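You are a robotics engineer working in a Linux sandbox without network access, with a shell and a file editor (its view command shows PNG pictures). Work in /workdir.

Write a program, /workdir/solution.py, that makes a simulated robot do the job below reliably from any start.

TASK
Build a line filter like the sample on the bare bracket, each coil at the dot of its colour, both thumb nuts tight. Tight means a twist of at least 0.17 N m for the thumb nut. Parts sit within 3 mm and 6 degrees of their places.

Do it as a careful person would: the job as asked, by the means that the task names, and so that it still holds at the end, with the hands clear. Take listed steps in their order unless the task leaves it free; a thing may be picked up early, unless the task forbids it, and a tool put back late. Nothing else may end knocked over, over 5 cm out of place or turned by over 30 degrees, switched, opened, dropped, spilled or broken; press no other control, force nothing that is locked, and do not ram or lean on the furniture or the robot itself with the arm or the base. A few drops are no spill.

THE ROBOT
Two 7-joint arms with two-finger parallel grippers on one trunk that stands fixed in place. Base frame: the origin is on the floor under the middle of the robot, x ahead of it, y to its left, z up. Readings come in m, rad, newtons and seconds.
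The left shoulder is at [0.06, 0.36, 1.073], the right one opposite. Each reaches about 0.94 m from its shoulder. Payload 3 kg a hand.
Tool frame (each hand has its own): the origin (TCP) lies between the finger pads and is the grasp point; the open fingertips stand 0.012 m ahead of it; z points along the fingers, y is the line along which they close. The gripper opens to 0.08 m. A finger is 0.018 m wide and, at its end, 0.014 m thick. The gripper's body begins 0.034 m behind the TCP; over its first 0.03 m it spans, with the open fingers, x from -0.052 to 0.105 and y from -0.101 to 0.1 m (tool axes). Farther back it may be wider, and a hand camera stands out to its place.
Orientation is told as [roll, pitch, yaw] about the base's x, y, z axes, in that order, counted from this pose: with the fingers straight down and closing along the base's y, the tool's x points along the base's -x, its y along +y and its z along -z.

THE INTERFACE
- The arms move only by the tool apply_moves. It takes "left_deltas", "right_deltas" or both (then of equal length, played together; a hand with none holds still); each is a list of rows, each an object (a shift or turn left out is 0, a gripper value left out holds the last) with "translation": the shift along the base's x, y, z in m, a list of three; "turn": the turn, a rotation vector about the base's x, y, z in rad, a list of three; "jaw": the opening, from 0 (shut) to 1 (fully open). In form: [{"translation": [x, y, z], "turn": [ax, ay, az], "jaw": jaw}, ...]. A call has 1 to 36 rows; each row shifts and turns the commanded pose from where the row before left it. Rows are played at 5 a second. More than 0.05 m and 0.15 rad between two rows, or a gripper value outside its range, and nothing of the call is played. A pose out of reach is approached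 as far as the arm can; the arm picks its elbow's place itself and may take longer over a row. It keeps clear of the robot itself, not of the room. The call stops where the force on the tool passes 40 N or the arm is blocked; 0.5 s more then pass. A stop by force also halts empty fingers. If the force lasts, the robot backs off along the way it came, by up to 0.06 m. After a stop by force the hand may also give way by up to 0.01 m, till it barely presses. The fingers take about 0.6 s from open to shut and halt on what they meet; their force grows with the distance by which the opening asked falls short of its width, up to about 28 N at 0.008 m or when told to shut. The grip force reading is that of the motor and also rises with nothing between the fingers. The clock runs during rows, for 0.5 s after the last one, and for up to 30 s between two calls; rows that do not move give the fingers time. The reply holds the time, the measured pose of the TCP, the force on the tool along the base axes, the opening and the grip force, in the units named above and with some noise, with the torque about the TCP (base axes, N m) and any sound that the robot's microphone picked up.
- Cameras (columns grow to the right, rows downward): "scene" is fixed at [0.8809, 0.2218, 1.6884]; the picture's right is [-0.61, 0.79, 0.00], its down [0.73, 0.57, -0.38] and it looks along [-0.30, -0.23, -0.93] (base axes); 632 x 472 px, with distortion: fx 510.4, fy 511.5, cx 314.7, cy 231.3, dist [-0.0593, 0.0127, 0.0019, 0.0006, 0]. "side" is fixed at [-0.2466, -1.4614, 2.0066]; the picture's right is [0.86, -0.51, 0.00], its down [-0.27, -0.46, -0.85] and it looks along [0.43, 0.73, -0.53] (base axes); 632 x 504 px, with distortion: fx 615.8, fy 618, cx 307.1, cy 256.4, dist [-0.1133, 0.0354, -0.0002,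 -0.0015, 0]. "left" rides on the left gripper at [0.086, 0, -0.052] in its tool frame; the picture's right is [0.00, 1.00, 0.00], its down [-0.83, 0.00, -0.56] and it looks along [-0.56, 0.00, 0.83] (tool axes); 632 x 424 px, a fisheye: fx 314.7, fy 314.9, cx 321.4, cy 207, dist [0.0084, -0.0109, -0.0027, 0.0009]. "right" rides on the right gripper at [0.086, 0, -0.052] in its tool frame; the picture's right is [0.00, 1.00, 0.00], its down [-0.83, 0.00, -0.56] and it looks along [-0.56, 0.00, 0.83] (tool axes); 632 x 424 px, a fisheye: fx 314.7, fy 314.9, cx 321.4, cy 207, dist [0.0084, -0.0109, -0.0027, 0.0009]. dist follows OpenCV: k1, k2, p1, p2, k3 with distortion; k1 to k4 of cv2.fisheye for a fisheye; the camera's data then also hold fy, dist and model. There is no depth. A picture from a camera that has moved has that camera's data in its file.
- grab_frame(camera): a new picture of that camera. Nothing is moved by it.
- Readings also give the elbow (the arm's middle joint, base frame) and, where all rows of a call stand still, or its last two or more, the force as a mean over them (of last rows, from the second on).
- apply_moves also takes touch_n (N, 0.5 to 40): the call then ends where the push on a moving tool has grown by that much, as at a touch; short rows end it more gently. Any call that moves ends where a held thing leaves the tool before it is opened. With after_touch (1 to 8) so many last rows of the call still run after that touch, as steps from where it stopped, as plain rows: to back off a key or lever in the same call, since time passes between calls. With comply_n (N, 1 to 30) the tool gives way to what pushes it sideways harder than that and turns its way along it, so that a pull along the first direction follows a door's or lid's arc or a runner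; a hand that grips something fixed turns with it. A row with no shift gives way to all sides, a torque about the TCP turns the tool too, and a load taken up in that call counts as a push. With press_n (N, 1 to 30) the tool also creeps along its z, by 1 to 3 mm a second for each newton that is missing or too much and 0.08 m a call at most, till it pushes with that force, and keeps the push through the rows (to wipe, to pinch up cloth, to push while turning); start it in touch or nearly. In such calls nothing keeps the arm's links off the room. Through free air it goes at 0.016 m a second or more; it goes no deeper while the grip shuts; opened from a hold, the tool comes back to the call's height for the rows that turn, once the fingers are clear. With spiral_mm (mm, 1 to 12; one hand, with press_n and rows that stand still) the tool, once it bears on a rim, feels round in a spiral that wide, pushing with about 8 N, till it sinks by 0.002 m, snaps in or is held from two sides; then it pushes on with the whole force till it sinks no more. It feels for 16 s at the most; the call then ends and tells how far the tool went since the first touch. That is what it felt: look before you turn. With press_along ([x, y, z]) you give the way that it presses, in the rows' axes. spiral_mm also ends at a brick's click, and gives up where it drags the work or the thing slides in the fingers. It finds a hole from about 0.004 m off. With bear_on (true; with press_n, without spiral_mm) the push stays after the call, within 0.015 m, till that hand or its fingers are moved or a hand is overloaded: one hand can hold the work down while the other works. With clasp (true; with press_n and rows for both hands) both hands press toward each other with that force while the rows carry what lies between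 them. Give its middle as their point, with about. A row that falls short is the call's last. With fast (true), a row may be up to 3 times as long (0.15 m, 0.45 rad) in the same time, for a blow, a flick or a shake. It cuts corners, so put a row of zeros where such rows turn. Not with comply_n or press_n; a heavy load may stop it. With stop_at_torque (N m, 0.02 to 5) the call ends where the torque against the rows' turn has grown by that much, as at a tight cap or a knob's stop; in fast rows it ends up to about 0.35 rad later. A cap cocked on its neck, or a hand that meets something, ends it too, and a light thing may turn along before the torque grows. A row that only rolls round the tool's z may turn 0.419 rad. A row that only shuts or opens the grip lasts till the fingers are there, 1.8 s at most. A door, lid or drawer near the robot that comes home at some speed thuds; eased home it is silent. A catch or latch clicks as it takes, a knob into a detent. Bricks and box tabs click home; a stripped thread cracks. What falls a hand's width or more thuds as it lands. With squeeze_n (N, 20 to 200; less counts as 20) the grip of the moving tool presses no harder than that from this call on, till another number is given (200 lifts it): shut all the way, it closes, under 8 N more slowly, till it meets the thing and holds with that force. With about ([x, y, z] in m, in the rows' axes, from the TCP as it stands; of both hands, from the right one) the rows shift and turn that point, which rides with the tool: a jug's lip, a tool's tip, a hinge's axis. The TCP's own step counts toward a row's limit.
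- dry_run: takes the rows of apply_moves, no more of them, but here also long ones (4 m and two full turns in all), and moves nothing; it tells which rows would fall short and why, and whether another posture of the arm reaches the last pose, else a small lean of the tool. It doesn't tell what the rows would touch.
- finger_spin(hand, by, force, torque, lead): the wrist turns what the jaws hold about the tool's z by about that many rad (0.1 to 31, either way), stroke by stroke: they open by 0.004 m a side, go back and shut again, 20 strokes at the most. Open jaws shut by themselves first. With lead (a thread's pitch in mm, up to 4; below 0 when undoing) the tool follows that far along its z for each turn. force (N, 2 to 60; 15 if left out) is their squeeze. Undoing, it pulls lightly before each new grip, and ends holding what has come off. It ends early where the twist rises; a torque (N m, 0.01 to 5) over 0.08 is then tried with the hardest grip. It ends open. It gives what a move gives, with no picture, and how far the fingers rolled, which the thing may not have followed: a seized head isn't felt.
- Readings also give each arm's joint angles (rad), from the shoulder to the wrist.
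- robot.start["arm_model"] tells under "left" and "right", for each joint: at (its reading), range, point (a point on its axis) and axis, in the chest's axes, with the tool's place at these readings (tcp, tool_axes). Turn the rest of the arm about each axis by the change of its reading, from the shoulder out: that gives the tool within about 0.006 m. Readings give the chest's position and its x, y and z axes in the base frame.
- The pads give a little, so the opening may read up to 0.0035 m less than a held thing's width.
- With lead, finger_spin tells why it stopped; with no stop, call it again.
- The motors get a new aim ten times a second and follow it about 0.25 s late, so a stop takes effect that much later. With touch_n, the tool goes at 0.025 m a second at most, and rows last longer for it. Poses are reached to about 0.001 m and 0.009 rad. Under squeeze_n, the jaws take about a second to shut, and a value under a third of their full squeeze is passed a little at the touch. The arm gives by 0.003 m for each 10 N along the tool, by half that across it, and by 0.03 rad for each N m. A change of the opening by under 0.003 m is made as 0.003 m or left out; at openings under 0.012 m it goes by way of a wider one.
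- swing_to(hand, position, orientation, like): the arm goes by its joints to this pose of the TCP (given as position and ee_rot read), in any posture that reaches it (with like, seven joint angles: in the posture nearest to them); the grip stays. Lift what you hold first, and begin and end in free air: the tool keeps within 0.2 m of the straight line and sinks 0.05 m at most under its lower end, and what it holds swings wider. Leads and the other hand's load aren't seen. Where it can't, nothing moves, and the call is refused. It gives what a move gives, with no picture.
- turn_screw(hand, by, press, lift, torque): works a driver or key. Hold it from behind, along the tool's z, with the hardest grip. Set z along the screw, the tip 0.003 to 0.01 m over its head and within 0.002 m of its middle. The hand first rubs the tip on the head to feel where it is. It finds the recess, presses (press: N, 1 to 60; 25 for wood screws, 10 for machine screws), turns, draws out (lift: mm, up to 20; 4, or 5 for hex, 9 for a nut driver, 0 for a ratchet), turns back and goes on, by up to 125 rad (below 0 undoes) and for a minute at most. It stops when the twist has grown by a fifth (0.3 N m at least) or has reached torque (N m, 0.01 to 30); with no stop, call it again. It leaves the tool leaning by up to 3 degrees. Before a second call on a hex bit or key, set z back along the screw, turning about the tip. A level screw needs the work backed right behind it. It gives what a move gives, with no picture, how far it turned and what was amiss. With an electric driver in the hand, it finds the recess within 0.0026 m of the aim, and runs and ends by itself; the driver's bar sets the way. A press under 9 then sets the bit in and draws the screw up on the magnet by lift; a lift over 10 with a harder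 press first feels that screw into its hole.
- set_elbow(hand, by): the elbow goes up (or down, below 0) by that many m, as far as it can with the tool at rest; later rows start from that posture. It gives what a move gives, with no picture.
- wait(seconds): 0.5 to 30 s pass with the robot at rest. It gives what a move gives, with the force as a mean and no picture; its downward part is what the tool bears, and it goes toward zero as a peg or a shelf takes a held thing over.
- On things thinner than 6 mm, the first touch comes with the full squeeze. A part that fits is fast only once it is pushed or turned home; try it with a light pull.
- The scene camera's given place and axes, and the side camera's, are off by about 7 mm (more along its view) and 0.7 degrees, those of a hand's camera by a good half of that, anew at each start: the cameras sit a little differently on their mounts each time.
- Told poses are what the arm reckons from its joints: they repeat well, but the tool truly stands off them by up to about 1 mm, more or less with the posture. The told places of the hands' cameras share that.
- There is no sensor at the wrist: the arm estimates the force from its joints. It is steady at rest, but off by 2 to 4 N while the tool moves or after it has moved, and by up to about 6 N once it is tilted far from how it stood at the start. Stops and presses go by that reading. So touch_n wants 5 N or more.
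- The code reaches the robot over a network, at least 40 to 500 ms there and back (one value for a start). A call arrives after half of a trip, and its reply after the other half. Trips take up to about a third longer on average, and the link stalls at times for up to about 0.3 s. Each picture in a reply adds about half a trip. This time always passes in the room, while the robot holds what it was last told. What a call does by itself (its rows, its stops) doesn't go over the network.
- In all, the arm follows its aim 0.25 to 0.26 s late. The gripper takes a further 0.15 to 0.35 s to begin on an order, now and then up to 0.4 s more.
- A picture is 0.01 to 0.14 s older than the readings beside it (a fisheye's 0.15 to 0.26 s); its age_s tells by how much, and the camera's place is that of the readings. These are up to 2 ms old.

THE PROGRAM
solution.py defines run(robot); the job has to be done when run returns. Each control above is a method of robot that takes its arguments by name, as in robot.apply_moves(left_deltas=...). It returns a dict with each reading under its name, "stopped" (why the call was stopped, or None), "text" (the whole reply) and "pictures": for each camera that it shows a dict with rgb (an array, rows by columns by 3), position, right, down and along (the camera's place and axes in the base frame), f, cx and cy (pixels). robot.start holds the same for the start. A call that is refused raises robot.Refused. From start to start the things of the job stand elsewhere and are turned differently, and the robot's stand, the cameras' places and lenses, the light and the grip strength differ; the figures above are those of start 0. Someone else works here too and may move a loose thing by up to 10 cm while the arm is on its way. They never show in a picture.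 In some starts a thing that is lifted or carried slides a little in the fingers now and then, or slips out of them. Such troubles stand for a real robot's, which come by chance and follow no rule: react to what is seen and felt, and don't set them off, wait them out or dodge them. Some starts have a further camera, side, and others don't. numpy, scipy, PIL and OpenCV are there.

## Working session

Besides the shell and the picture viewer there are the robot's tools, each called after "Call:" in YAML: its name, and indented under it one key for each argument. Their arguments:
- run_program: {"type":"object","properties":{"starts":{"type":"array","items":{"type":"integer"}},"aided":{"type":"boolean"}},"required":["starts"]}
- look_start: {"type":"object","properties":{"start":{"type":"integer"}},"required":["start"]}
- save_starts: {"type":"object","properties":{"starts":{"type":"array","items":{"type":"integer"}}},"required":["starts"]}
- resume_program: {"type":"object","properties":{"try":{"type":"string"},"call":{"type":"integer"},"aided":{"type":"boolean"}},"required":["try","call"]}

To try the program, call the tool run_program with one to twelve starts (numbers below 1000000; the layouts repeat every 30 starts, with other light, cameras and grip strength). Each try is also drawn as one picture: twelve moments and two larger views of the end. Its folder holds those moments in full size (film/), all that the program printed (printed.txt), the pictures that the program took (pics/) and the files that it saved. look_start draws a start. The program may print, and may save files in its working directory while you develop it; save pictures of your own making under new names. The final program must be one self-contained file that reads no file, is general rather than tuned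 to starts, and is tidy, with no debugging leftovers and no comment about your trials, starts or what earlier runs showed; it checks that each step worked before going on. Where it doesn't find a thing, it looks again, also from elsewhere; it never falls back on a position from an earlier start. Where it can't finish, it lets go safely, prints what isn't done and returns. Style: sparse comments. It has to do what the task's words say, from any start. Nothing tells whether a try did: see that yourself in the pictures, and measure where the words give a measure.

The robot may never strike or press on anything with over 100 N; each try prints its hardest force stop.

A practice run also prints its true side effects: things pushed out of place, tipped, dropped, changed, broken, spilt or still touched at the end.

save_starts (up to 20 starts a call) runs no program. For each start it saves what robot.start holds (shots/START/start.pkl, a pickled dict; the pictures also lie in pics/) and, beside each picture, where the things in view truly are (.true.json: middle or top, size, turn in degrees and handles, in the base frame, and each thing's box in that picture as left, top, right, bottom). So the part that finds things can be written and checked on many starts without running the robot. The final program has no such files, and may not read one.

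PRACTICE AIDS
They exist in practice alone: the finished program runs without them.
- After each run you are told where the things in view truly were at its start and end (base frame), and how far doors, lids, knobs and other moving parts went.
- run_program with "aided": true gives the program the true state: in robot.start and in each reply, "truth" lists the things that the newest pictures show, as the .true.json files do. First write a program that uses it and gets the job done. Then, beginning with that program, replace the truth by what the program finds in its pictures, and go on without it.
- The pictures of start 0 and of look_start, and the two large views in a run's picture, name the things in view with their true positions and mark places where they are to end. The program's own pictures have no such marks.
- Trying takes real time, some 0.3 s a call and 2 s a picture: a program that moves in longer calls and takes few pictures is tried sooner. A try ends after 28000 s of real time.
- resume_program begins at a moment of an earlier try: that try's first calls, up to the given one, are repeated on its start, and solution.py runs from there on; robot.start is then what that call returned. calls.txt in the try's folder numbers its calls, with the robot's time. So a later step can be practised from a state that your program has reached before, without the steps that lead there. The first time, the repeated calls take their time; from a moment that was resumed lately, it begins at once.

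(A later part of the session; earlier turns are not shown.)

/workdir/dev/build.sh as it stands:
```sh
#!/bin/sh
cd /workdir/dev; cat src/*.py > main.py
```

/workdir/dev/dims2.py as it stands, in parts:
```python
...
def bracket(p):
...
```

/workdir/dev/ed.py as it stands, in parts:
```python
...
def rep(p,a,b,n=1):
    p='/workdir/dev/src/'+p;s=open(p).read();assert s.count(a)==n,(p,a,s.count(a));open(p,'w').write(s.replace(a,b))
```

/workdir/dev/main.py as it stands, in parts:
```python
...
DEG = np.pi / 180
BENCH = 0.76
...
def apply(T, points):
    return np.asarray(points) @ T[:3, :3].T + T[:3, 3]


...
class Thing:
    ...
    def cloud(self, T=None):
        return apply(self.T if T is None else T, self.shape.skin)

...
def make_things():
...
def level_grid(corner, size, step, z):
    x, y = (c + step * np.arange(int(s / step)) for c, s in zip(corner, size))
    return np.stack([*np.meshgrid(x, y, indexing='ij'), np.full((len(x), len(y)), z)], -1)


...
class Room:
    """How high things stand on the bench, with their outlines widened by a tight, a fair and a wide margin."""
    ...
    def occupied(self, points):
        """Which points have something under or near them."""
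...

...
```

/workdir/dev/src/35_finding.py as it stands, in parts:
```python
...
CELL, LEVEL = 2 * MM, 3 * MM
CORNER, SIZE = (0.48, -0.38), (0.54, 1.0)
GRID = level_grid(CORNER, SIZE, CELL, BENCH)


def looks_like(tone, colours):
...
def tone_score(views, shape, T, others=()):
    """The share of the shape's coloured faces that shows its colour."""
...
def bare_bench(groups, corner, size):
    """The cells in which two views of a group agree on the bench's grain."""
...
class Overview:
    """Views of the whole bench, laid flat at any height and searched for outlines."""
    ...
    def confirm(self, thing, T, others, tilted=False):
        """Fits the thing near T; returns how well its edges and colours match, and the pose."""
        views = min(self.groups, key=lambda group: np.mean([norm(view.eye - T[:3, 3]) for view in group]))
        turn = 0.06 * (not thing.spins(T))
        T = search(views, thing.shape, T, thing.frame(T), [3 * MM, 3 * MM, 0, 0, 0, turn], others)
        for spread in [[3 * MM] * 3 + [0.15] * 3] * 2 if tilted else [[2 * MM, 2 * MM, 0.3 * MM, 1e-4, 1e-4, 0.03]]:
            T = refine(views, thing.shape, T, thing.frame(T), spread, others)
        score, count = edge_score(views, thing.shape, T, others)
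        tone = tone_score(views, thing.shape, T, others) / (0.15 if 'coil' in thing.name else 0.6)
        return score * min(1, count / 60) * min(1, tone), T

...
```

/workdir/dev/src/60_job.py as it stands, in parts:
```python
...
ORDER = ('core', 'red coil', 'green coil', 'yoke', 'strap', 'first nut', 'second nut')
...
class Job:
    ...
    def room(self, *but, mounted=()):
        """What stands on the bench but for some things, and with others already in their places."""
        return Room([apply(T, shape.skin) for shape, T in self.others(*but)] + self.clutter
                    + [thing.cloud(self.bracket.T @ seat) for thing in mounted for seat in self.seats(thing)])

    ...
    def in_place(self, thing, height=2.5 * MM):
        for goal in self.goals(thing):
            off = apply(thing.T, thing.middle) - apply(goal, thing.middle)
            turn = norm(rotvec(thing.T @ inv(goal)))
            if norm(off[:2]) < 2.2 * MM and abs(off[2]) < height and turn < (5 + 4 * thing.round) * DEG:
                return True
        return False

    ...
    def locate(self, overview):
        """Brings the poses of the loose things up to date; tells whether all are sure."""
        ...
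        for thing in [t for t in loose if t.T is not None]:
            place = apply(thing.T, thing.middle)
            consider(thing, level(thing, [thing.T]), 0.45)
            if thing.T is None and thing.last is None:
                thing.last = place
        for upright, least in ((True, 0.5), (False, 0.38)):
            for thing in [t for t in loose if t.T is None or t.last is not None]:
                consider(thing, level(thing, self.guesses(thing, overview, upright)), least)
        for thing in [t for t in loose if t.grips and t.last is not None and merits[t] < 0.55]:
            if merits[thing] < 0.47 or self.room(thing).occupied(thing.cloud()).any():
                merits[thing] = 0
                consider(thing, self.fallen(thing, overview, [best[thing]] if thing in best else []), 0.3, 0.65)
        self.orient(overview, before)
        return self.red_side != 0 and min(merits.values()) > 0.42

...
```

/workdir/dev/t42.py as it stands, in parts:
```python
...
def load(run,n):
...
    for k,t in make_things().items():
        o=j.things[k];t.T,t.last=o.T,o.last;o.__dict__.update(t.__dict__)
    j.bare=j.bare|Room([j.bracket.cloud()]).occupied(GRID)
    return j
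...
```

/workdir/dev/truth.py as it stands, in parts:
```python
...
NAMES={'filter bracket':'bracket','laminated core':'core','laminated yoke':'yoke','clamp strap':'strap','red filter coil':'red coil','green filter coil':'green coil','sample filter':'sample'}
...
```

```bash
cd /workdir/dev; cat src/30_vision.py
```

```text
# ---------------------------------------------------------------- pictures

CAMERA = pose([0.0863, 0, -0.052], Rotation.from_euler('ZYX', [np.pi / 2, 0, -0.5967]).as_matrix())


class View:
    """A fisheye picture from a hand, with that hand's pose and opening."""

    def __init__(self, picture, tcp, gap, mount):
        self.rgb = picture['rgb']
        self.focal = np.array([picture['f'], picture['fy']])
        self.centre = np.array([picture['cx'], picture['cy']])
        self.lens = np.r_[picture['dist'][::-1], 1]
        axes = np.array([picture['right'], picture['down'], picture['along']]).T
        self.tool = pose(tcp, Rotation.from_matrix(axes).as_matrix() @ CAMERA[:3, :3].T)
        middle = self.rgb[40:300:4, 140:500:4].reshape(-1, 3)
        self.white = np.median(middle[middle[:, 1] >= np.median(middle[:, 1])], 0)
        self.gap = gap
        self.fingers = finger_shape(gap)
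        self.fields = {}
        self.blind = np.zeros(self.rgb.shape[:2], np.uint8)
        self.set_mount(mount)

    def without(self, known):
        """The same view, blind to the edges of the known things."""
        view = copy.copy(self)
        view.blind = self.blind.copy()
        for shape, T in known:
            _, pixels, along = self.edges(shape, T, [other for other in known if other[1] is not T])
            cv2.polylines(view.blind, np.int32(np.rint(np.stack([pixels - 2 * along, pixels + 2 * along], 1))), False, 1, 3)
        return view

    def set_mount(self, mount):
        camera = self.tool @ CAMERA @ pose(mount[:3], mount[3:6])
        self.eye, self.axes = camera[:3, 3], camera[:3, :3]

    def project(self, points):
        q = (points - self.eye) @ self.axes
        r = np.hypot(q[..., 0], q[..., 1]) + 1e-12
        angle = np.arctan2(r, q[..., 2])
        bent = angle * np.polyval(self.lens, np.minimum(angle * angle, 2.2))
        return q[..., :2] * (bent / r)[..., None] * self.focal + self.centre

    def on_level(self, pixels, z):
        d = (pixels - self.centre) / self.focal
        angle = r = norm(d, axis=-1) + 1e-12
        for _ in range(4):
            angle = r / np.polyval(self.lens, angle * angle)
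        ray = np.c_[d * (np.sin(angle) / r)[:, None], np.cos(angle)] @ self.axes.T
        return self.eye + ray * ((z - self.eye[2]) / ray[:, 2])[:, None]

    def inside(self, pixels):
        u, v = pixels[..., 0], pixels[..., 1]
        rows, columns = self.rgb.shape[:2]
        return ((u > 4) & (u < columns - 5) & (v > 4) & (v < rows - 40) & (norm(pixels - self.centre, axis=-1) < 310)
                & (self.blind[np.int32(v + 0.5).clip(0, rows - 1), np.int32(u + 0.5).clip(0, columns - 1)] == 0))

    def sees(self, points, others=()):
        """Which points are in the picture and not behind the fingers or other things."""
        seen = self.inside(self.project(points))
        for shape, T in [(self.fingers, self.tool), *others]:
            back = inv(T)
            seen[seen] = ~shape.hides(apply(back, points[seen]), apply(back, self.eye), 0.2 * MM)
        return seen

    def laid_flat(self, grid):
        """The picture as it falls on a grid of points, and which of them it shows well."""
        fingers = np.zeros(self.rgb.shape[:2], np.uint8)
        for u, v in self.project(apply(self.tool, self.fingers.skin[::3])):
            cv2.circle(fingers, (int(u), int(v)), 13, 1, -1)
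        pixels = self.project(grid)
        seen = self.inside(pixels) & (sample(fingers, pixels, cv2.INTER_NEAREST) == 0)
        return sample(self.rgb, pixels, cv2.INTER_LINEAR), seen & (norm(grid - self.eye, axis=2) < 0.48)

    def colours(self, points):
        """The colours at these points, relative to the bench's."""
        u, v = np.rint(self.project(points)).astype(int).T
        return self.rgb[v, u] / self.white

    def edges(self, shape, T, others=()):
        """The edge points of a shape in view, with their pixels and their directions there."""
        eye = apply(inv(T), self.eye)
        edges = shape.outline(eye)
        edges = edges[~shape.hides(edges[:, :3], eye)]
        edges = edges[self.sees(apply(T, edges[:, :3]), others)]
        points = apply(T, edges[:, :3])
        pixels = self.project(points)
        along = self.project(points + 0.1 * MM * edges[:, 3:] @ T[:3, :3].T) - pixels
        return points, pixels, along / (norm(along, axis=1)[:, None] + 1e-12)

    def field(self, blur):
        if blur not in self.fields:
            self.fields[blur] = cv2.GaussianBlur(edge_field(self.rgb), (0, 0), blur)
        return self.fields[blur]

    def support(self, pixels, along, blur):
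        """How strongly the picture shows an edge of that direction at each pixel."""
        field = self.field(blur)
        u = np.rint(pixels[..., 0]).astype(int).clip(0, field.shape[1] - 1)
        v = np.rint(pixels[..., 1]).astype(int).clip(0, field.shape[0] - 1)
        found = field[v, u]
        return (found[..., 0] * (along[:, 1] ** 2 - along[:, 0] ** 2)
                - found[..., 1] * 2 * along[:, 0] * along[:, 1])

    def nearest_edges(self, pixels, along, within):
        """For each pixel: the normal, the offset of the picture's edge along it, a weight, the bright side."""
        normal = np.stack([-along[:, 1], along[:, 0]], 1)
        steps = np.arange(-np.ceil(2.5 * within) - 1, np.ceil(2.5 * within) + 1.1, 0.5)
        light = cv2.GaussianBlur(self.rgb.astype(np.float32) ** 2, (0, 0), 0.6)
        profile = sum(sample(light, pixels[:, None] + k * along[:, None] + steps[:, None] * normal[:, None])
                      for k in (-1.2, 0, 1.2)) / 3
        slope = (profile[:, 2:] - profile[:, :-2]) / (2 * np.sqrt(abs(profile).mean(1, keepdims=True) + 100))
        rise = norm(slope, axis=2)
        low, mid, high = rise[:, :-2], rise[:, 1:-1], rise[:, 2:]
        merit = ((mid > low) & (mid >= high)) * np.sqrt(mid) * np.exp(-0.5 * (steps[2:-2] / within) ** 2)
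        best = np.arange(len(pixels)), merit.argmax(1)
        low, mid, high = low[best], mid[best], high[best]
        offset = steps[2:-2][best[1]] + 0.5 * np.clip((low - high) / (2 * (low + high - 2 * mid) - 1e-9), -1, 1)
        weight = np.clip((mid - 3) / 15, 0, 1) * (merit.max(1) > 0)
        return normal, offset, weight, np.sign(slope[:, 1:-1][best].sum(1))


def sample(image, pixels, how=cv2.INTER_CUBIC):
    return cv2.remap(image, pixels.astype(np.float32), None, how, borderMode=cv2.BORDER_REPLICATE)


def edge_field(rgb):
    """Edge strength from 0 to 1, as a vector at twice the angle of the gradient."""
    image = cv2.GaussianBlur(np.log(rgb.astype(np.float32) + 60), (0, 0), 0.8)
    gx, gy = (cv2.Sobel(image, -1, k, 1 - k, scale=1 / 8) for k in (1, 0))
    xx, yy, xy = (gx * gx).sum(2), (gy * gy).sum(2), (gx * gy).sum(2)
    return np.dstack([xx - yy, 2 * xy]) / (xx + yy + 0.035 ** 2)[..., None]


def edge_score(views, shape, T, others=()):
    """Mean support for the shape's edges at this pose, and how many edge points were in view."""
    found = np.concatenate([view.support(*view.edges(shape, T, others)[1:], 0.6) for view in views])
    return (float(found.mean()) if len(found) else 0.0), len(found)


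def pixel_rates(view, points, pixels, frame):
    """Pixel shifts for the three shifts and three turns of the frame."""
    axes = frame[:3, :3].T
    moves = [np.broadcast_to(a, points.shape) for a in axes] + [np.cross(a, points - frame[:3, 3]) for a in axes]
    return np.stack([(view.project(points + 1e-5 * m) - pixels) / 1e-5 for m in moves], 2)


def nudged(T, frame, by):
    return frame @ pose(by[:3], by[3:]) @ inv(frame) @ T


def search(views, shape, T, frame, span, others=()):
    """The pose with the best edge support within span (three shifts, three turns of the frame)."""
    span = np.array(span, float)
    for _ in range(5):
        seen = [(view, *view.edges(shape, T, others)) for view in views]
        seen = [(view, pixels, along, pixel_rates(view, points, pixels, frame))
                for view, points, pixels, along in seen if len(points)]
        if not seen:
            break
        speed = np.sqrt((np.concatenate([s[3] for s in seen]) ** 2).sum(1).mean(0)) + 1e-9
        stride = max(1.0, (speed * span).max() / 8)
        counts = np.ceil(speed * span / stride).astype(int)
        trials = np.array(list(itertools.product(*[np.arange(-n, n + 1) for n in counts]))) * span / counts.clip(1)
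        blur = max(1.0, round(0.7 * stride))
        score = sum(view.support(pixels + np.einsum('nuk,tk->tnu', rates, trials, optimize=True), along, blur).sum(1)
                    for view, pixels, along, rates in seen)
        best = trials[score.argmax()]
        T = nudged(T, frame, best)
        frame = shifted(frame, frame[:3, :3] @ best[:3])
        if stride <= 1:
            break
        span = np.minimum(span, 2.5 * stride / speed) * 0.9
    return T


def refine(views, shape, T, frame, spread, others=()):
    """Least-squares fit to the pictures' edges; spread is how far the pose may be off along the frame's axes."""
    spread = np.r_[spread, 0.25]
    x = np.zeros(7)
    for within in (2.0, 1.4, 1.0, 1.0):
        rates, offsets, weights = [], [], []
        for view in views:
            points, pixels, along = view.edges(shape, nudged(T, frame, (x * spread)[:6]), others)
            if len(points):
                normal, offset, weight, bright = view.nearest_edges(pixels, along, within)
                moves = np.einsum('nu,nuk->nk', normal, pixel_rates(view, points, pixels, frame))
                rates.append(np.c_[moves, bright] * spread)
                offsets.append(offset - bright * x[6] * spread[6])
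                weights.append(weight)
        if not rates:
            break
        rates, offsets, weights = np.vstack(rates), np.hstack(offsets), np.hstack(weights)
        step = np.zeros(7)
        for _ in range(8):
            w = weights / (1 + ((offsets - rates @ step) / (0.7 * within)) ** 2) ** 2
            step = np.linalg.solve(rates.T @ (rates * w[:, None]) + np.eye(7), rates.T @ (w * offsets) - x)
        x += step
    return nudged(T, frame, (x * spread)[:6])


# ---------------------------------------------------------------- the camera's place on its hand

def level_grid(corner, size, step, z):
    x, y = (c + step * np.arange(int(s / step)) for c, s in zip(corner, size))
    return np.stack([*np.meshgrid(x, y, indexing='ij'), np.full((len(x), len(y)), z)], -1)


def bench_matches(views, middle, step, slack):
    """Pixel pairs that show the same spot of the bench's grain, for each pair of views."""
    grid = level_grid(np.subtract(middle, 0.19), (0.38, 0.38), step, BENCH)
    half, maps = round(0.013 / step), []
    for view in views:
        pixels = view.project(grid)
        grey = sample(view.rgb.astype(np.float32).mean(2), pixels)
        usable = view.inside(pixels) & (pixels[..., 1] < 295)
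        usable &= (grey > 0.6 * np.percentile(grey[usable], 75)) & (grey < 253)
        grey = np.log(np.maximum(grey, 5))
        maps.append((cv2.GaussianBlur(grey, (0, 0), 1) - cv2.GaussianBlur(grey, (0, 0), 5),
                     cv2.erode(usable.astype(np.uint8), np.ones((2 * half + 5,) * 2))))
    pairs, wide = [], half + slack
    for a, b in itertools.combinations(range(len(views)), 2):
        here, there = [], []
        for i, j in itertools.product(range(wide, len(grid) - wide, half + 2), repeat=2):
            if not (maps[a][1][i, j] and maps[b][1][i, j]):
                continue
            r = cv2.matchTemplate(maps[b][0][i - wide:i + wide + 1, j - wide:j + wide + 1],
                                  maps[a][0][i - half:i + half + 1, j - half:j + half + 1], cv2.TM_CCOEFF_NORMED)
            _, peak, _, (n, m) = cv2.minMaxLoc(r)
            if peak > 0.55 and 0 < min(m, n) and max(m, n) < 2 * slack:
                fine = [(lo - hi) / (2 * (lo + hi - 2 * peak) - 1e-9)
                        for lo, hi in ((r[m - 1, n], r[m + 1, n]), (r[m, n - 1], r[m, n + 1]))]
                here.append(grid[i, j])
                there.append(grid[i, j] + step * np.array([m + fine[0] - slack, n + fine[1] - slack, 0]))
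        if len(here) > 5:
            pairs.append((views[a], views[a].project(np.array(here)), views[b], views[b].project(np.array(there))))
    return pairs


def calibrate(views, portrait, middle):
    """The mount's error and the bench's height, from the bench's grain and the pads in portrait."""
    def misfit(x, pairs, pads=None):
        for view in (*views, portrait):
            view.set_mount(x)
        errors = [x / [0.01, 0.01, 0.01, 0.02, 0.02, 0.02, 0.002]]
        for a, here, b, there in pairs:
            apart = a.on_level(here, BENCH + x[6]) - b.on_level(there, BENCH + x[6])
            errors.append(apart[:, :2].ravel() / MM * min(1, np.sqrt(8 / len(here))))
        if pads:
            points, found, normal, weight = pads
            errors.append(((portrait.project(points) - found) * normal).sum(1) * weight * 1.5)
        return np.concatenate(errors)

    def solve(x, *args):
        x = least_squares(misfit, x, loss='cauchy', f_scale=0.5, x_scale=MM, args=args).x
        misfit(x, *args)
        return x

    x = solve(np.zeros(7), bench_matches(views, middle, 1.0 * MM, 26))
    pairs = bench_matches(views, middle, 0.7 * MM, 10)
    shape = pad_shape(portrait.gap)
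    portrait.fingers = Shape()
    guess = search([portrait], shape, portrait.tool, pose(portrait.tool[:3, 3], portrait.axes),
                   [6 * MM, 6 * MM, 12 * MM, 0, 0, 0])
    x[:3] -= (guess - portrait.tool)[:3, 3] @ portrait.axes
    misfit(x, pairs)
    for within in (2.5, 1.5, 1.0):
        points, pixels, along = portrait.edges(shape, portrait.tool)
        normal, offset, weight, _ = portrait.nearest_edges(pixels, along, within)
        x = solve(x, pairs, (points, pixels + normal * offset[:, None], normal, weight))
    good = len(pairs) >= 2 and edge_score([portrait], shape, portrait.tool)[0] > 0.5
    return x[:6], BENCH + x[6], good
```

```bash
cd /workdir/dev; cat src/50_plan.py; cat t53.py; cat t35.py
```

```text
# ---------------------------------------------------------------- choosing how to move a thing

Grip = namedtuple('Grip', 'cost hand tool width take opening')
Transfer = namedtuple('Transfer', 'cost grip goal tipped', defaults=(np.inf, None, None, None))
Drag = namedtuple('Drag', 'cost hand start way end', defaults=(np.inf, None, None, None, None))
LEANS = np.arange(-55, 56, 5) * DEG
TIPS = np.arange(0, 76, 5) * DEG
TILTS = np.array([0, 2, 4, 8, 12, 16, 20]) * DEG
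PAD_FACE = np.array([(x, 0, z) for x in range(-8, 9, 2) for z in range(-6, 12, 2)]) * MM


class Room:
    """How high things stand on the bench, with their outlines widened by a tight, a fair and a wide margin."""
    ORIGIN, STEP, CELLS = np.array([0.4, -0.6]), 1.5 * MM, np.array([480, 880])

    def __init__(self, clouds):
        points = np.vstack([np.zeros((0, 3)), *clouds])
        heights = np.full(self.CELLS, BENCH, np.float32)
        np.maximum.at(heights, self.cell(points), points[:, 2])
        self.heights = np.dstack([cv2.dilate(heights, cv2.getStructuringElement(cv2.MORPH_ELLIPSE, (n, n)))
                                  for n in (5, 11, 19)])

    def cell(self, points):
        cells = np.rint((points[..., :2] - self.ORIGIN) / self.STEP).astype(int).clip(0, self.CELLS - 1)
        return cells[..., 0], cells[..., 1]

    def gaps(self, points):
        """How far each point could sink, for each of the three margins."""
        return points[:, 2:] - self.heights[self.cell(points)]

    def headroom(self, points):
        return self.gaps(points).min(0)

    def occupied(self, points):
        """Which points have something under or near them."""
        return self.heights[self.cell(points)][..., 1] > BENCH + MM

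    def settled(self, thing, T):
        """T levelled and let down on what is under it."""
        T = thing.levelled(T)
        points = thing.cloud(T)
        return shifted(T, -np.median(self.gaps(points[points[:, 2] < points[:, 2].min() + MM])[:, 0]) * Z)

    def cost(self, hand, T, gap):
        """How cramped or stretched the hand is at T; infinite where it does not fit."""
        if lean_of(T) > 1.1 or not (hand.reaches(T) and hand.reaches(shifted(T, 0.04 * Z))):
            return np.inf
        tight, fair, wide = self.headroom(hand.hull(T, gap)) < 0.9 * MM
        length, turn = hand.spare(T)
        return np.inf if tight else fair + 0.4 * wide + max(0, 1 - length / 0.03) + max(0, 1 - turn / 0.8)


def release(grip):
    return min(grip.width + 7 * MM, OPEN)


def lifted_clear(tool, gap):
    return shifted(tool, max(0, BENCH + 1.3 * MM - apply(tool, pads(gap))[:, 2].min()) * Z)


def grips_on(thing, T, hands, leans):
    """The grips that suit a thing lying as at T, wherever that is."""
    grips, itself = [], Room([thing.cloud(T)])
    for (point, axis, width), side, lean in itertools.product(thing.grips, (1, -1), leans):
        closing = side * T[:3, :3] @ axis
        if abs(closing[2]) > 0.6:
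            continue
        down = (closing[2] * closing - Z) / np.sqrt(1 - closing[2] ** 2)
        tool = pose(apply(T, point), lean * closing) @ pose(turn=np.c_[np.cross(closing, down), closing, down])
        tool, opening = lifted_clear(tool, width), min(width + 12 * MM, OPEN)
        contact = min(thing.shape.contains(apply(inv(T) @ tool, PAD_FACE + k * (width / 2 - 1.5 * MM) * Y)).mean()
                      for k in (-1, 1))
        lever = norm((tool[:3, 3] - apply(T, thing.middle))[:2])
        if contact > 0.1 and itself.headroom(gripper(tool, opening))[0] > 0:
            cost = lean_of(tool) / 0.2 + lever / 0.03 + 4 * max(0, 0.4 - contact)
            grips += [Grip(cost, hand, inv(T) @ tool, width, inv(T) @ tool, opening) for hand in hands]
    return grips


def stretched(grip, T, top):
    """The grip with the hand nearer its shoulder: tilted, or wide open so that the far finger rakes the thing in."""
    tool = T @ grip.tool
    inward = tool[:3, 1] * np.sign(tool[:3, 1] @ (grip.hand.shoulder - tool[:3, 3]))
    for tilt, rake in sorted(itertools.product(TILTS, (0, 1)), key=lambda way: way[0] / 0.06 + 1.5 * way[1]):
        needed = min(grip.width + 12 * MM + 0.04 * tilt, OPEN)
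        opening = OPEN if rake else needed
        take = pose(tool[:3, 3] + (opening - needed) / 2 * inward,
                    Rotation.from_rotvec(tilt * np.cross(Z, inward)).as_matrix() @ tool[:3, :3])
        take = lifted_clear(take, opening)
        far_tip = apply(take, pads(opening)).reshape(2, -1, 3)[..., 2].min(1).max()
        if far_tip < top - 3.5 * MM and not (rake and (top > BENCH + 0.025 or grip.hand.reaches(shifted(tool, 0.04 * Z)))):
            yield grip._replace(cost=grip.cost + tilt / 0.06 + 1.5 * rake, take=inv(T) @ take, opening=opening)


def usable(grips, T, room, top=None):
    """Those of the grips that can take their thing from pose T, best first."""
    found = []
    for grip in grips:
        near = top and grip.hand.spare(T @ grip.tool)[0] > -0.06
        for way in stretched(grip, T, top) if near else [grip]:
            cost = max(room.cost(way.hand, T @ way.take, gap) for gap in np.arange(way.opening, way.width, -0.025))
            if np.isfinite(cost):
                found.append(way._replace(cost=way.cost + cost))
                break
    return sorted(found, key=lambda grip: grip.cost)


def best_transfer(grips, goals, room, limit=np.inf, steepest=1.1):
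    """The best way, if any costs less than limit, to set a thing down at one of the goals."""
    best = Transfer(limit)
    for grip in grips:
        if grip.cost >= best.cost:
            break
        for goal in goals:
            tool = goal @ grip.tool
            if lean_of(tool) < steepest:
                cost = grip.cost + lean_of(tool) / 0.4 + room.cost(grip.hand, tool, release(grip))
                if cost < best.cost:
                    best = Transfer(cost, grip, goal)
    return best if best.grip else Transfer()


def stands_free(thing, T, room, margin=2):
    return room.headroom(thing.cloud(T))[margin] > -3 * MM


def best_grips(thing, hands, room, leans=LEANS):
    return usable(grips_on(thing, thing.T, hands, leans), thing.T, room, thing.cloud()[:, 2].max())


def onward_grips(thing, T, goals, hands, room):
    """The upright grips that take a thing lying as at T to one of its goals, with the cost of that."""
    ways = [best_transfer([grip], goals, room, steepest=0.3) for grip in grips_on(thing, T, hands, [0])]
    return [way.grip._replace(cost=way.cost) for way in ways if way.grip]


def ways_down(thing, grips, rest):
    """How the grips can let go of a thing on a bare bench so that it comes to lie as in rest, best first."""
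    ways = []
    for grip, S in itertools.product(grips, thing.twins[:1] if thing.spins(rest) else thing.twins):
        tool = rest @ S @ grip.tool
        for tip in TIPS[TIPS > lean_of(tool) - 1.05] if abs(tool[2, 1]) < 0.2 else ():
            tipped = thing.tipped(rest @ S, -tip * np.sign(tool[2, 0]) * tool[:3, 1])
            if tipped is None:
                break
            lift = max(0, 1.2 * MM - gripper(tipped @ grip.tool, release(grip))[:, 2].min())
            if lift < 3 * MM:
                cost = grip.cost + lean_of(tipped @ grip.tool) / 0.4 + tip / 0.12 + lift / (3 * MM)
                ways.append(Transfer(cost, grip, rest @ S, shifted(tipped, lift * Z)))
                break
    return sorted(ways, key=lambda way: way.cost)


def best_layover(thing, ways, onward, rest, spots, room):
    """The best of the ways, and a free spot, to set a thing down ready for one of the onward grips."""
    best = Transfer()
    for tried, spot in enumerate(spots if ways and onward else ()):
        far = norm(spot[:2] - thing.T[:2, 3]) / 0.2
        if best.cost < ways[0].cost + min(grip.cost for grip in onward) + far + tried / 8:
            break
        for P in [pose(spot, yaw * DEG * Z) for yaw in range(0, 360, 24)]:
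            for second in usable(onward, P @ rest, room)[:1] if stands_free(thing, P @ rest, room) else ():
                for cost, grip, goal, tipped in ways[:120]:
                    cost += second.cost + far
                    if cost < best.cost:
                        cost += room.cost(grip.hand, P @ tipped @ grip.tool, release(grip))
                    if cost < best.cost:
                        best = Transfer(cost, grip, P @ goal, P @ tipped)
    return best


def fingertip_poses(thing, hands, room):
    """Poses in which the shut fingers rest on top of a thing, best first."""
    itself, middle, poses = Room([thing.cloud()]), apply(thing.T, thing.middle), []
    leans = [0 * Z] + [np.r_[axis, 0] for lean in (10, 20, 25, 30, 40) for axis in ring(lean * DEG, corners=12)]
    places = [middle + along * thing.T[:3, 0] for along in (0, -0.025, 0.025, -0.05, 0.05)
              if abs(along) < thing.shape.skin[:, 0].max() - 8 * MM and abs(along * thing.T[2, 0]) < 0.02]
    places += [middle + np.r_[aside, 0] for aside in ring(7 * MM, corners=6)]
    for lean, heading, place in itertools.product(leans, range(0, 360, 30), places):
        T = pose(turn=tool_axes(heading * DEG, lean))
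        tips = apply(T, pads(0))
        T = shifted(T, place - tips[tips[:, 2] < tips[:, 2].min() + 0.3 * MM].mean(0))
        T = shifted(T, -itself.headroom(apply(T, pads(0)))[0] * Z)
        cost = 2.5 * norm(place - middle) / thing.radius + norm(lean)
        poses += [(cost + room.cost(hand, shifted(T, -3 * MM * Z), 0), hand, T) for hand in hands]
    return sorted((way for way in poses if np.isfinite(way[0])), key=lambda way: way[0])


def best_drag(thing, hands, room, spots):
    """The best way to slide a thing under the fingertips to where it lies flat and can be gripped."""
    best, starts = Drag(), fingertip_poses(thing, hands, room)[:60]
    flat = thing.laid(thing.levelled(thing.T), np.r_[apply(thing.T, thing.middle)[:2], BENCH])
    grips, top = grips_on(thing, flat, hands, LEANS[5:-5:2]), thing.cloud(flat)[:, 2].max()
    for length in (0.02, 0.035, 0.06, 0.09) if starts and spots else ():
        for way in np.c_[ring(length, corners=12), np.zeros(12)]:
            end, steps = shifted(flat, way), np.linspace(0, way, 5)[1:]
            if not all(stands_free(thing, T, room, 0) for T in [end, *[shifted(thing.T, step) for step in steps]]):
                continue
            unknown = norm((spots - apply(end, thing.middle))[:, :2], axis=1).min()
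            for grip in usable(grips, end, room, top)[:1]:
                for cost, hand, T in starts:
                    cost += grip.cost + length / 0.06 + unknown / 0.03
                    if cost < best.cost:
                        cost += max(room.cost(hand, shifted(T, step), 0) for step in steps)
                    if cost < best.cost:
                        best = Drag(cost, hand, T, way, end)
    return best


from truth import *
seen=set()
for f in sorted(glob.glob('cases/*.pkl')):
    key=f.split('_')[1:3]
    if tuple(key) in seen and '6014' not in f: continue
    seen.add(tuple(key))
    tag,groups,W,name,t=pickle.load(open(f,'rb'));TH=make_things();o=Overview(groups);s=''
    for n,T in W.items():
        if T is None or n==name or (n not in('bracket','sample') and T[2,3]>.77): continue
        oth=[(TH[k].shape,P) for k,P in W.items() if P is not None and k!=n]
        m,P=o.confirm(TH[n],T,oth)
        if m<.5 or n=='bracket':
            views=min(groups,key=lambda g: np.mean([norm(v.eye-T[:3,3]) for v in g]))
            s+=f' {n[:4]} {m:.2f}(e{edge_score(views,TH[n].shape,P,oth)[0]:.2f} t{tone_score(views,TH[n].shape,P,oth):.2f})'
    print(f[6:-4][-22:],s)
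"""locate on the collected cases"""
from truth import *;import time
class J(Job):
    def __init__(s):
        s.things=make_things();s.bracket=s.things['bracket'];s.core=s.things['core'];s.built=[];s.doubts=[];s.clutter=[];s.bare=np.ones(GRID.shape[:2],bool);s.red_side=1
files=sorted(glob.glob('cases/'+sys.argv[1]+'*.pkl'));rng=np.random.default_rng(0)
old=Overview.confirm;REC=[]
def conf(o,th,T,oth,tilted=False):
    r=old(o,th,T,oth,tilted);REC.append((th.name,tilted,*r));return r
Overview.confirm=conf
for f in files[int(sys.argv[2])::2]:
    tag,groups,W,name,t=pickle.load(open(f,'rb'));j=J();REC.clear()
    for n,T in W.items(): j.things[n].T=T
    j.built=[x for x in j.things.values() if x.grips and x.T is not None and x.T[2,3]>.77 and norm(x.T[:2,3]-j.bracket.T[:2,3])<.06 and x.name!=name]
    th=j.things[name];th.T=None;th.last=np.array(t['centre'])+[*rng.uniform(-.05,.05,2),.05]
    t0=time.time();ok=j.locate(Overview(groups))
    d=lambda T:norm(apply(T,th.middle)-t['centre'])*1e3
    mine=[r for r in REC if r[0]==name];s=''
    for tl in(False,True):
        g=[r[2] for r in mine if r[1]==tl and d(r[3])<4 and abs(abs(r[3][2,2])-abs(np.cos(t.get('tilt',0)*DEG)))<.2];b=[r[2] for r in mine if r[1]==tl and d(r[3])>=8]
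        s+=f' {"tilt" if tl else "flat"} {max(g+[0]):.2f}/x{max(b+[0]):.2f}'
    print(f[6:-4],t.get('tilt'),ok,s,'->',None if th.T is None else f'{d(th.T):.0f}mm {np.arccos(np.clip(th.T[2,2],-1,1))/DEG:.0f}deg',[n for n,x in j.things.items() if x.T is None],f'{time.time()-t0:.0f}s',flush=True)
```

```bash
cd /workdir/dev; cat truth.py; cat wrap.py; cat t42.py; ls ../runs | tail -40
```

```text
import pickle,json,glob,sys
sys.path.insert(0,'/workdir/dev')
from main import *
np.set_printoptions(suppress=True,linewidth=170)
NAMES={'filter bracket':'bracket','laminated core':'core','laminated yoke':'yoke','clamp strap':'strap','red filter coil':'red coil','green filter coil':'green coil','sample filter':'sample'}
def from_truth(lst):
    out={};nuts=[]
    for t in lst:
        T=pose([*t['centre'][:2],BENCH],[0,0,t['yaw']*DEG])
        if t['name']=='thumb nut':
            if all(norm(T[:3,3]-n[:3,3])>.005 for n in nuts): nuts.append(T)
        elif t['name'] in NAMES: out[NAMES[t['name']]]=T
    out.update(zip(('first nut','second nut'),nuts));return out
def layout(s):
    lst=[t for f in glob.glob(f'/workdir/shots/{s%30}/pics/*.true.json') for t in json.load(open(f))['things']]
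    out=from_truth(lst)
    extra={10:(.8604,-.2367,-90),22:(.889,-.119,-109.5),12:(.86,-.135,-90),15:(.81,-.085,-90),17:(.86,-.035,-90)}
    if 'sample' not in out and s%30 in extra: x,y,a=extra[s%30];out['sample']=pose([x,y,BENCH],[0,0,a*DEG])
    return out
class Fake:
    def __init__(s,n): s.start=pickle.load(open(f'/workdir/shots/{n}/start.pkl','rb'))
View.blind=np.zeros((424,632),np.uint8)
"""dev wrapper: logs and traces"""
import sys,pickle,copy,os,traceback,functools,time; sys.path.insert(0,'/workdir/dev')
import importlib.util
SRC='/workdir/dev/main.py'
from truth import *
import main
LOG=[];STATE={}
def fmt(T,F=None):
    if F is not None: T=inv(F)@T
    return f"{(T[:3,3]*1e3).round(1)}{(rotvec(T)/DEG).round(1)}"
class Spy:
    def __init__(s,r): s.r=r;s.start=r.start;s.n=0;s.t=0;s.last=None;s.Refused=r.Refused
    def __getattr__(s,k):
        f=getattr(s.r,k)
        def g(**a):
            d=f(**a);s.n+=1;s.t=d.get('time_s',s.t);s.last=d
            if d.get('stopped') and 'as much as was asked' not in d['stopped']: note('STOP',k,d['stopped'][:120])
            ex=[l for l in d['text'].split('\n') if not l.startswith(('left','right','chest','time','stop'))] if k!='grab_frame' else []
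            if ex: note('   ',k,*ex)
            return d
        return g
TR=open('trace.txt','w') if 'runs' in os.getcwd() or not os.getcwd().startswith('/workdir/dev') else sys.stdout
def note(*a):
    r=STATE.get('robot');print(f'[{r.n} {r.t:.0f}s]' if r else '',*a,file=TR,flush=True)
def around(cls,name):
    def deco(fn):
        old=getattr(cls,name);setattr(cls,name,lambda *a,**k: fn(old,*a,**k))
    return deco
def tinit(s,*a): Exception.__init__(s,*a);note('TROUBLE',*a)
Trouble.__init__=tinit
@around(Hand,'look')
def _(old,h):
    v=old(h);j=STATE['job']
    LOG.append(dict(tag=sys._getframe(2).f_code.co_name+' '+(h.load.name if h.load else ''),hand=h.side,view=v,n=STATE['robot'].n,truth=STATE['robot'].last.get('truth'),W={n:None if t.T is None else t.T.copy() for n,t in j.things.items()},load=h.load and h.load.name,held=None if h.held is None else h.held.copy()))
    for e in LOG[:-24]: e['view'].fields={}
    v.idx=len(LOG)-1;return v
@around(Job,'refit')
def _(old,j,v,th,h,*a,**k):
    T=th.T.copy();ok=old(j,v,th,h,*a,**k);oth=j.others(th)+([(h.load.shape,v.tool@h.held)] if h.load else [])
    note(f'  #{v.idx} refit',th.name,ok,fmt(th.T,T),np.round(edge_score([v],th.shape,th.T,oth),2),'inB '+fmt(th.T,j.bracket.T) if th.T[2,3]>.772 else '');return ok
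@around(Job,'refit_load')
def _(old,j,v,h):
    T=h.held.copy();old(j,v,h);note(f'  #{v.idx} load',((h.held-T)[:3,3]*1e3).round(1),(rotvec(h.held@inv(T))/DEG).round(1),np.round(edge_score([v],h.load.shape,v.tool@h.held,j.others()),2))
@around(Job,'pick')
def _(old,j,th,g):
    tk=th.T@g.take
    note('PICK',th.name,g.hand.side,'cost',round(g.cost,1),'at',(g.tool[:3,3]*1e3).round(),'w',g.width,'lean',round(lean_of(th.T@g.tool)/DEG),'tilt',round(abs(tk[2,1])/DEG),'open',round(g.opening*1e3),'from',th.T[:3,3].round(3));old(j,th,g);note('  gap',g.hand.gap)
@around(Job,'set_down')
def _(old,j,h,goal,tipped,*a):
    note('SETDOWN',h.load.name,f'L{lean_of(tipped@inv(h.held))/DEG:.0f} tip{norm(rotvec(tipped@inv(goal)))/DEG:.0f} up{h.load.uprightness(goal):.0f}',fmt(goal));old(j,h,goal,tipped,*a)
@around(Job,'other_way_up')
def _(old,j,v,th,h):
    r=old(j,v,th,h)
    if r: note(f'  #{v.idx} OTHERWAY',th.name)
    return r
_bd=main.best_drag
def bd(th,*a):
    d=_bd(th,*a);note('DRAG',th.name,*([d.hand.side,round(d.cost,1),round(lean_of(d.start)/DEG),d.way.round(3)] if d.hand else ['none']));return d
main.best_drag=bd
@around(Job,'twist')
def _(old,j,h):
    r=old(j,h);note('  TWIST',round(r,3));return r
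@around(Job,'locate')
def _(old,j,o):
    t=time.process_time();r=old(j,o);note('LOCATE',r,f'{time.process_time()-t:.0f}s cpu',[(h.calibrated,round(h.bench,4)) for h in j.hands],j.red_side,*[f'{n}:{None if t.T is None else (t.T[:3,3]*1e3).round().astype(int).tolist()}'+('' if t.T is None or t.T[2,2]>.99 else f'up{t.T[2,:3].round(1)}') for n,t in j.things.items() if t not in j.built]);return r
@around(Job,'advance')
def _(old,j,th):
    checkpoint(j,str(STATE['robot'].n+STATE.get('n0',0)));return old(j,th)
@around(Hand,'move')
def _(old,h,*st,**k):
    s=old(h,*st,**k);f=sys._getframe(2)
    if 'touch_n' in k and h.load and f.f_code.co_name!='ease': 
        L=f.f_locals;S=L['seat'][:3,3] if 'seat' in L else L['tool'][:3,3] if 'tool' in L else np.r_[h.T[:2,3],L['z']];note('   ',f.f_code.co_name,'stop' if s else 'free',((h.T[:3,3]-S)*1e3).round(1))
    return s
def save(j):
    for e in LOG: e['view'].fields={}
    pickle.dump(dict(log=LOG,W={n:t.T for n,t in j.things.items()},mounts={h.side:(h.mount,h.bench) for h in j.hands}),open('log.pkl','wb'))
@around(Job,'__init__')
def _(old,j,r): old(j,r);STATE['job']=j
def full(robot):
    STATE['robot']=r=Spy(robot)
    try: main.run(r)
    finally: save(STATE['job'])
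def checkpoint(j,name):
    r=STATE['robot'];rs=[(o,o.robot) for o in (j,*j.hands)]
    for o,_ in rs:o.robot=None
    pickle.dump(j,open(f'job_{name}.pkl','wb'))
    for o,x in rs:o.robot=x
def restore(robot,path):
    r=Spy(robot);STATE['robot']=r;j=pickle.load(open(path,'rb'));STATE['job']=j;STATE['n0']=int(path.split('_')[-1][:-4])
    for o in (j,*j.hands):o.robot=r
    for n,t in make_things().items():
        o=j.things[n];t.T,t.last=o.T,getattr(o,"last",None);o.__dict__.update(t.__dict__)
    j.doubts=[];j.informed=True;j.__dict__.setdefault("clutter",[])
    for h in j.hands: h.read(robot.start)
    return j
@around(Hand,'is_at')
def _(old,h,T,*a):
    r=old(h,T,*a)
    if not r and sys._getframe(2).f_code.co_name in('go','ease'): note('   OFF',STATE['robot'].last['stopped'],((h.T-T)[:3,3]*1e3).round(1),rotvec(h.T@inv(T)).round(3),'spare',np.round(h.spare(T),4),'q',STATE['robot'].last[h.side+'_joint angles'],'F',STATE['robot'].last[h.side+'_ft_force'])
    return r
@around(Hand,'raise_elbow')
def _(old,h):
    if h.elbow_out()>.8: note('ELBOW',h.side,h.joints)
    old(h)
"""relocate + plan on checkpoints of stuck states"""
from t36 import *
def load(run,n):
    j=pickle.load(open(f'/workdir/runs/{run}/job_{n}.pkl','rb'));j.__class__=Sim;j.doubts=[];j.__dict__.setdefault("clutter",[])
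    for k,t in make_things().items():
        o=j.things[k];t.T,t.last=o.T,o.last;o.__dict__.update(t.__dict__)
    j.bare=j.bare|Room([j.bracket.cloud()]).occupied(GRID)
    return j
if __name__=='__main__':
  for a in sys.argv[1:]:
    run,n=a.split('@');run='031_start'+run if '_' not in run else run;j=load(run,n);t=time.time()
    L=[e for e in pickle.load(open(f'/workdir/runs/{run}/log.pkl','rb'))['log'] if e['n']<=int(n)][-8:]
    th=next(j.things[k] for k in ORDER if j.things[k] not in j.built and not (k=="yoke" and j.things[k].T is not None and j.in_place(j.things[k])));th.T=None
    j.locate(Overview([[e['view'] for e in L[:4]],[e['view'] for e in L[4:]]]))
    tr=[(t['centre'],t['tilt']) for e in L for t in e['truth'] if th.T is not None and norm(apply(th.T,th.middle)-t['centre'])<.012][:1]
    print(a,th.name,None if th.T is None else (apply(th.T,th.middle).round(4),round(np.arccos(min(1,th.T[2,2]))/DEG)),tr,end=' ')
    try:
        for _ in range(4):
            if th not in j.built: j.advance(th)
    except Trouble as e: j.log+=f' !!{e}'
    print(j.log,f'{time.time()-t:.0f}s',flush=True)
028_start14
029_start14
030_start130
030_start131
030_start136
030_start138
030_start139
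030_start140
030_start141
030_start143
030_start144
030_start146
030_start148
030_start149
031_start6001
031_start6003
031_start6005
031_start6007
031_start6009
031_start6014
031_start6018
031_start6024
032_start220
032_start6007
032_start6009
032_start6014
032_start6018
032_start6024
033_start212
033_start215
033_start217
033_start222
033_start225
033_start233
033_start237
033_start239
033_start8001
033_start8019
033_start8024
033_start8028
```

```bash
cd /workdir/dev; cp -r src src_old6; python3 - <<'E'
from ed import *
rep('src/35_finding.py',"""        tone = tone_score(views, thing.shape, T, others) / (0.15 if 'coil' in thing.name else 0.6)
""","""        tone = tone_score(views, thing.shape, T, others) / FULL_TONE.get(max(thing.shape.tones), 0.6)
""",1)
rep('src/35_finding.py',"""GRID = level_grid(CORNER, SIZE, CELL, BENCH)
""","""GRID = level_grid(CORNER, SIZE, CELL, BENCH)
FULL_TONE = {'red': 0.15, 'green': 0.15, 'board': 0.3}
""",1)
rep('src/60_job.py',"""        for thing in [t for t in loose if t.grips and t.last is not None and merits[t] < 0.55]:
            if merits[thing] < 0.47 or self.room(thing).occupied(thing.cloud()).any():
""","""        for thing in [t for t in loose if t.grips and t.last is not None and merits[t] < 0.63]:
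            if merits[thing] < 0.47 or self.room(thing).occupied(thing.cloud()).any():
""",1)
E
cat ed.py; sh build.sh
cat > t54.py <<'E'
"""replay every logged survey through locate and compare with the truth"""
from truth import *;import time
class J(Job):
    def __init__(s):
        s.things=make_things();s.bracket=s.things['bracket'];s.core=s.things['core'];s.built=[];s.doubts=[];s.clutter=[];s.bare=np.zeros(GRID.shape[:2],bool);s.red_side=0
runs=sorted(r for p in sys.argv[1].split(',') for r in glob.glob(f'/workdir/runs/{p}*'))[int(sys.argv[2])::2]
INV={v:k for k,v in NAMES.items()};INV['first nut']=INV['second nut']='thumb nut'
for run in runs:
    L=pickle.load(open(run+'/log.pkl','rb'))['log'];i=0;prev=None;bare=np.zeros(GRID.shape[:2],bool);red=0
    while i<len(L):
        if not(L[i]['tag'].startswith('survey') and all(e['tag'].startswith('survey') for e in L[i:i+8]) and len(L)-i>=8): i+=1;continue
        S=L[i:i+8];again=prev==i-8;prev=i;i+=8
        if again: continue
        groups=[[e['view'] for e in S[:4]],[e['view'] for e in S[4:]]]
        tr=[t for e in S for t in e['truth'] or []]
        j=J();j.red_side=red;bare|=bare_bench(groups,CORNER,SIZE);j.bare=bare
        for n,T in S[0]['W'].items(): j.things[n].T=T
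        if i>8:
            for n in ORDER:
                th=j.things[n]
                if th.T is not None and j.in_place(th): j.built.append(th)
            for e in L[:i-8]:
                if e['load']: j.things[e['load']].last=e['view'].tool[:3,3]
            for th in j.things.values():
                if th.T is None or th.T[2,3]>.77 and th.grips:
                    c=[t['centre'] for t in tr if t['name']==INV[th.name] and not any(norm(apply(o.T,o.middle)-t['centre'])<.01 for o in j.things.values() if o.T is not None and o is not th and o.round)]
                    if c and th.last is None: th.last=np.array(c[0])+[.03,.02,0]
            if j.built and j.built[-1].name=='yoke': j.built.pop()
        t0=time.process_time();ok=j.locate(Overview(groups));red=j.red_side
        if j.bracket.T is not None: bare|=Room([j.bracket.cloud()]).occupied(GRID)
        s=''
        for n,th in j.things.items():
            if th in j.built: continue
            c=[t for t in tr if t['name']==INV[n]]
            if th.T is None: s+=f' {n}:None'+('' if c else '(unseen)');continue
            if not c: s+=f' {n}:notruth';continue
            k=2 if n in('bracket','sample') else 3
            t=min(c,key=lambda t:norm((apply(th.T,th.middle)-t['centre'])[:k]));d=norm((apply(th.T,th.middle)-t['centre'])[:k])*1e3
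            tl=np.arccos(min(1,abs(th.T[2,2])))/DEG;tt=t.get('tilt',0);tt=min(tt,180-tt)
            if d>3 or abs(tl-tt)>6: s+=f' {n}:{d:.0f}mm tilt{tl:.0f}/{tt:.0f}'
        print(run[-14:],S[0]['n'],len(j.built),ok,red,f'{time.process_time()-t0:.0f}s',s,flush=True)
        for e in S: e['view'].fields={}
E
export OMP_NUM_THREADS=1; (python3 t54.py 030,033,032,031 0 > t54_0.txt 2>&1 &) ; (python3 t54.py 030,033,032,031 1 > t54_1.txt 2>&1 &); sleep 420; cat t54_?.txt
```

```text
def sub(p,a,b,new):
    p='/workdir/dev/src/'+p;s=open(p).read();i=s.index(a);j=s.index(b,i) if b else len(s)
    open(p,'w').write(s[:i]+new+s[j:])
def rep(p,a,b,n=1):
    p='/workdir/dev/src/'+p;s=open(p).read();assert s.count(a)==n,(p,a,s.count(a));open(p,'w').write(s.replace(a,b))
s/030_start130 3 0 True -1.0 35s 
s/030_start136 3 0 True -1.0 35s 
s/030_start136 252 6 True -1.0 12s 
s/030_start139 3 0 False -1.0 38s  strap:162mm tilt0/0
s/030_start139 138 3 True -1.0 19s 
s/030_start139 201 3 False -1.0 28s 
s/030_start141 3 0 True -1.0 34s 
s/030_start141 43 0 True -1.0 19s 
s/030_start141 109 0 True -1.0 111s 
s/030_start141 142 0 True -1.0 19s 
s/030_start141 251 1 True -1.0 15s 
s/030_start141 342 3 True -1.0 12s 
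s/030_start131 3 0 True -1.0 37s 
s/030_start131 58 1 True -1.0 16s 
s/030_start131 123 2 True -1.0 25s 
s/030_start131 219 3 False -1.0 20s 
s/030_start138 3 0 True -1.0 35s 
s/030_start138 69 1 True -1.0 14s 
s/030_start138 201 5 True -1.0 13s 
s/030_start140 3 0 True -1.0 32s 
s/030_start140 224 6 True -1.0 11s 
s/030_start143 3 0 True -1.0 32s 
s/030_start143 37 0 True -1.0 12s 
s/030_start146 3 0 True -1.0 33s 
s/030_start149 3 0 True -1.0 32s 
/031_start6003 3 0 False 0 33s  bracket:None yoke:400mm tilt0/0
/031_start6003 42 0 False -1.0 26s Traceback (most recent call last):
  File "<stdin>", line 2, in <module>
  File "/workdir/dev/ed.py", line 5, in rep
    p='/workdir/dev/src/'+p;s=open(p).read();assert s.count(a)==n,(p,a,s.count(a));open(p,'w').write(s.replace(a,b))
                              ~~~~^^^
FileNotFoundError: [Errno 2] No such file or directory: '/workdir/dev/src/src/35_finding.py'
```

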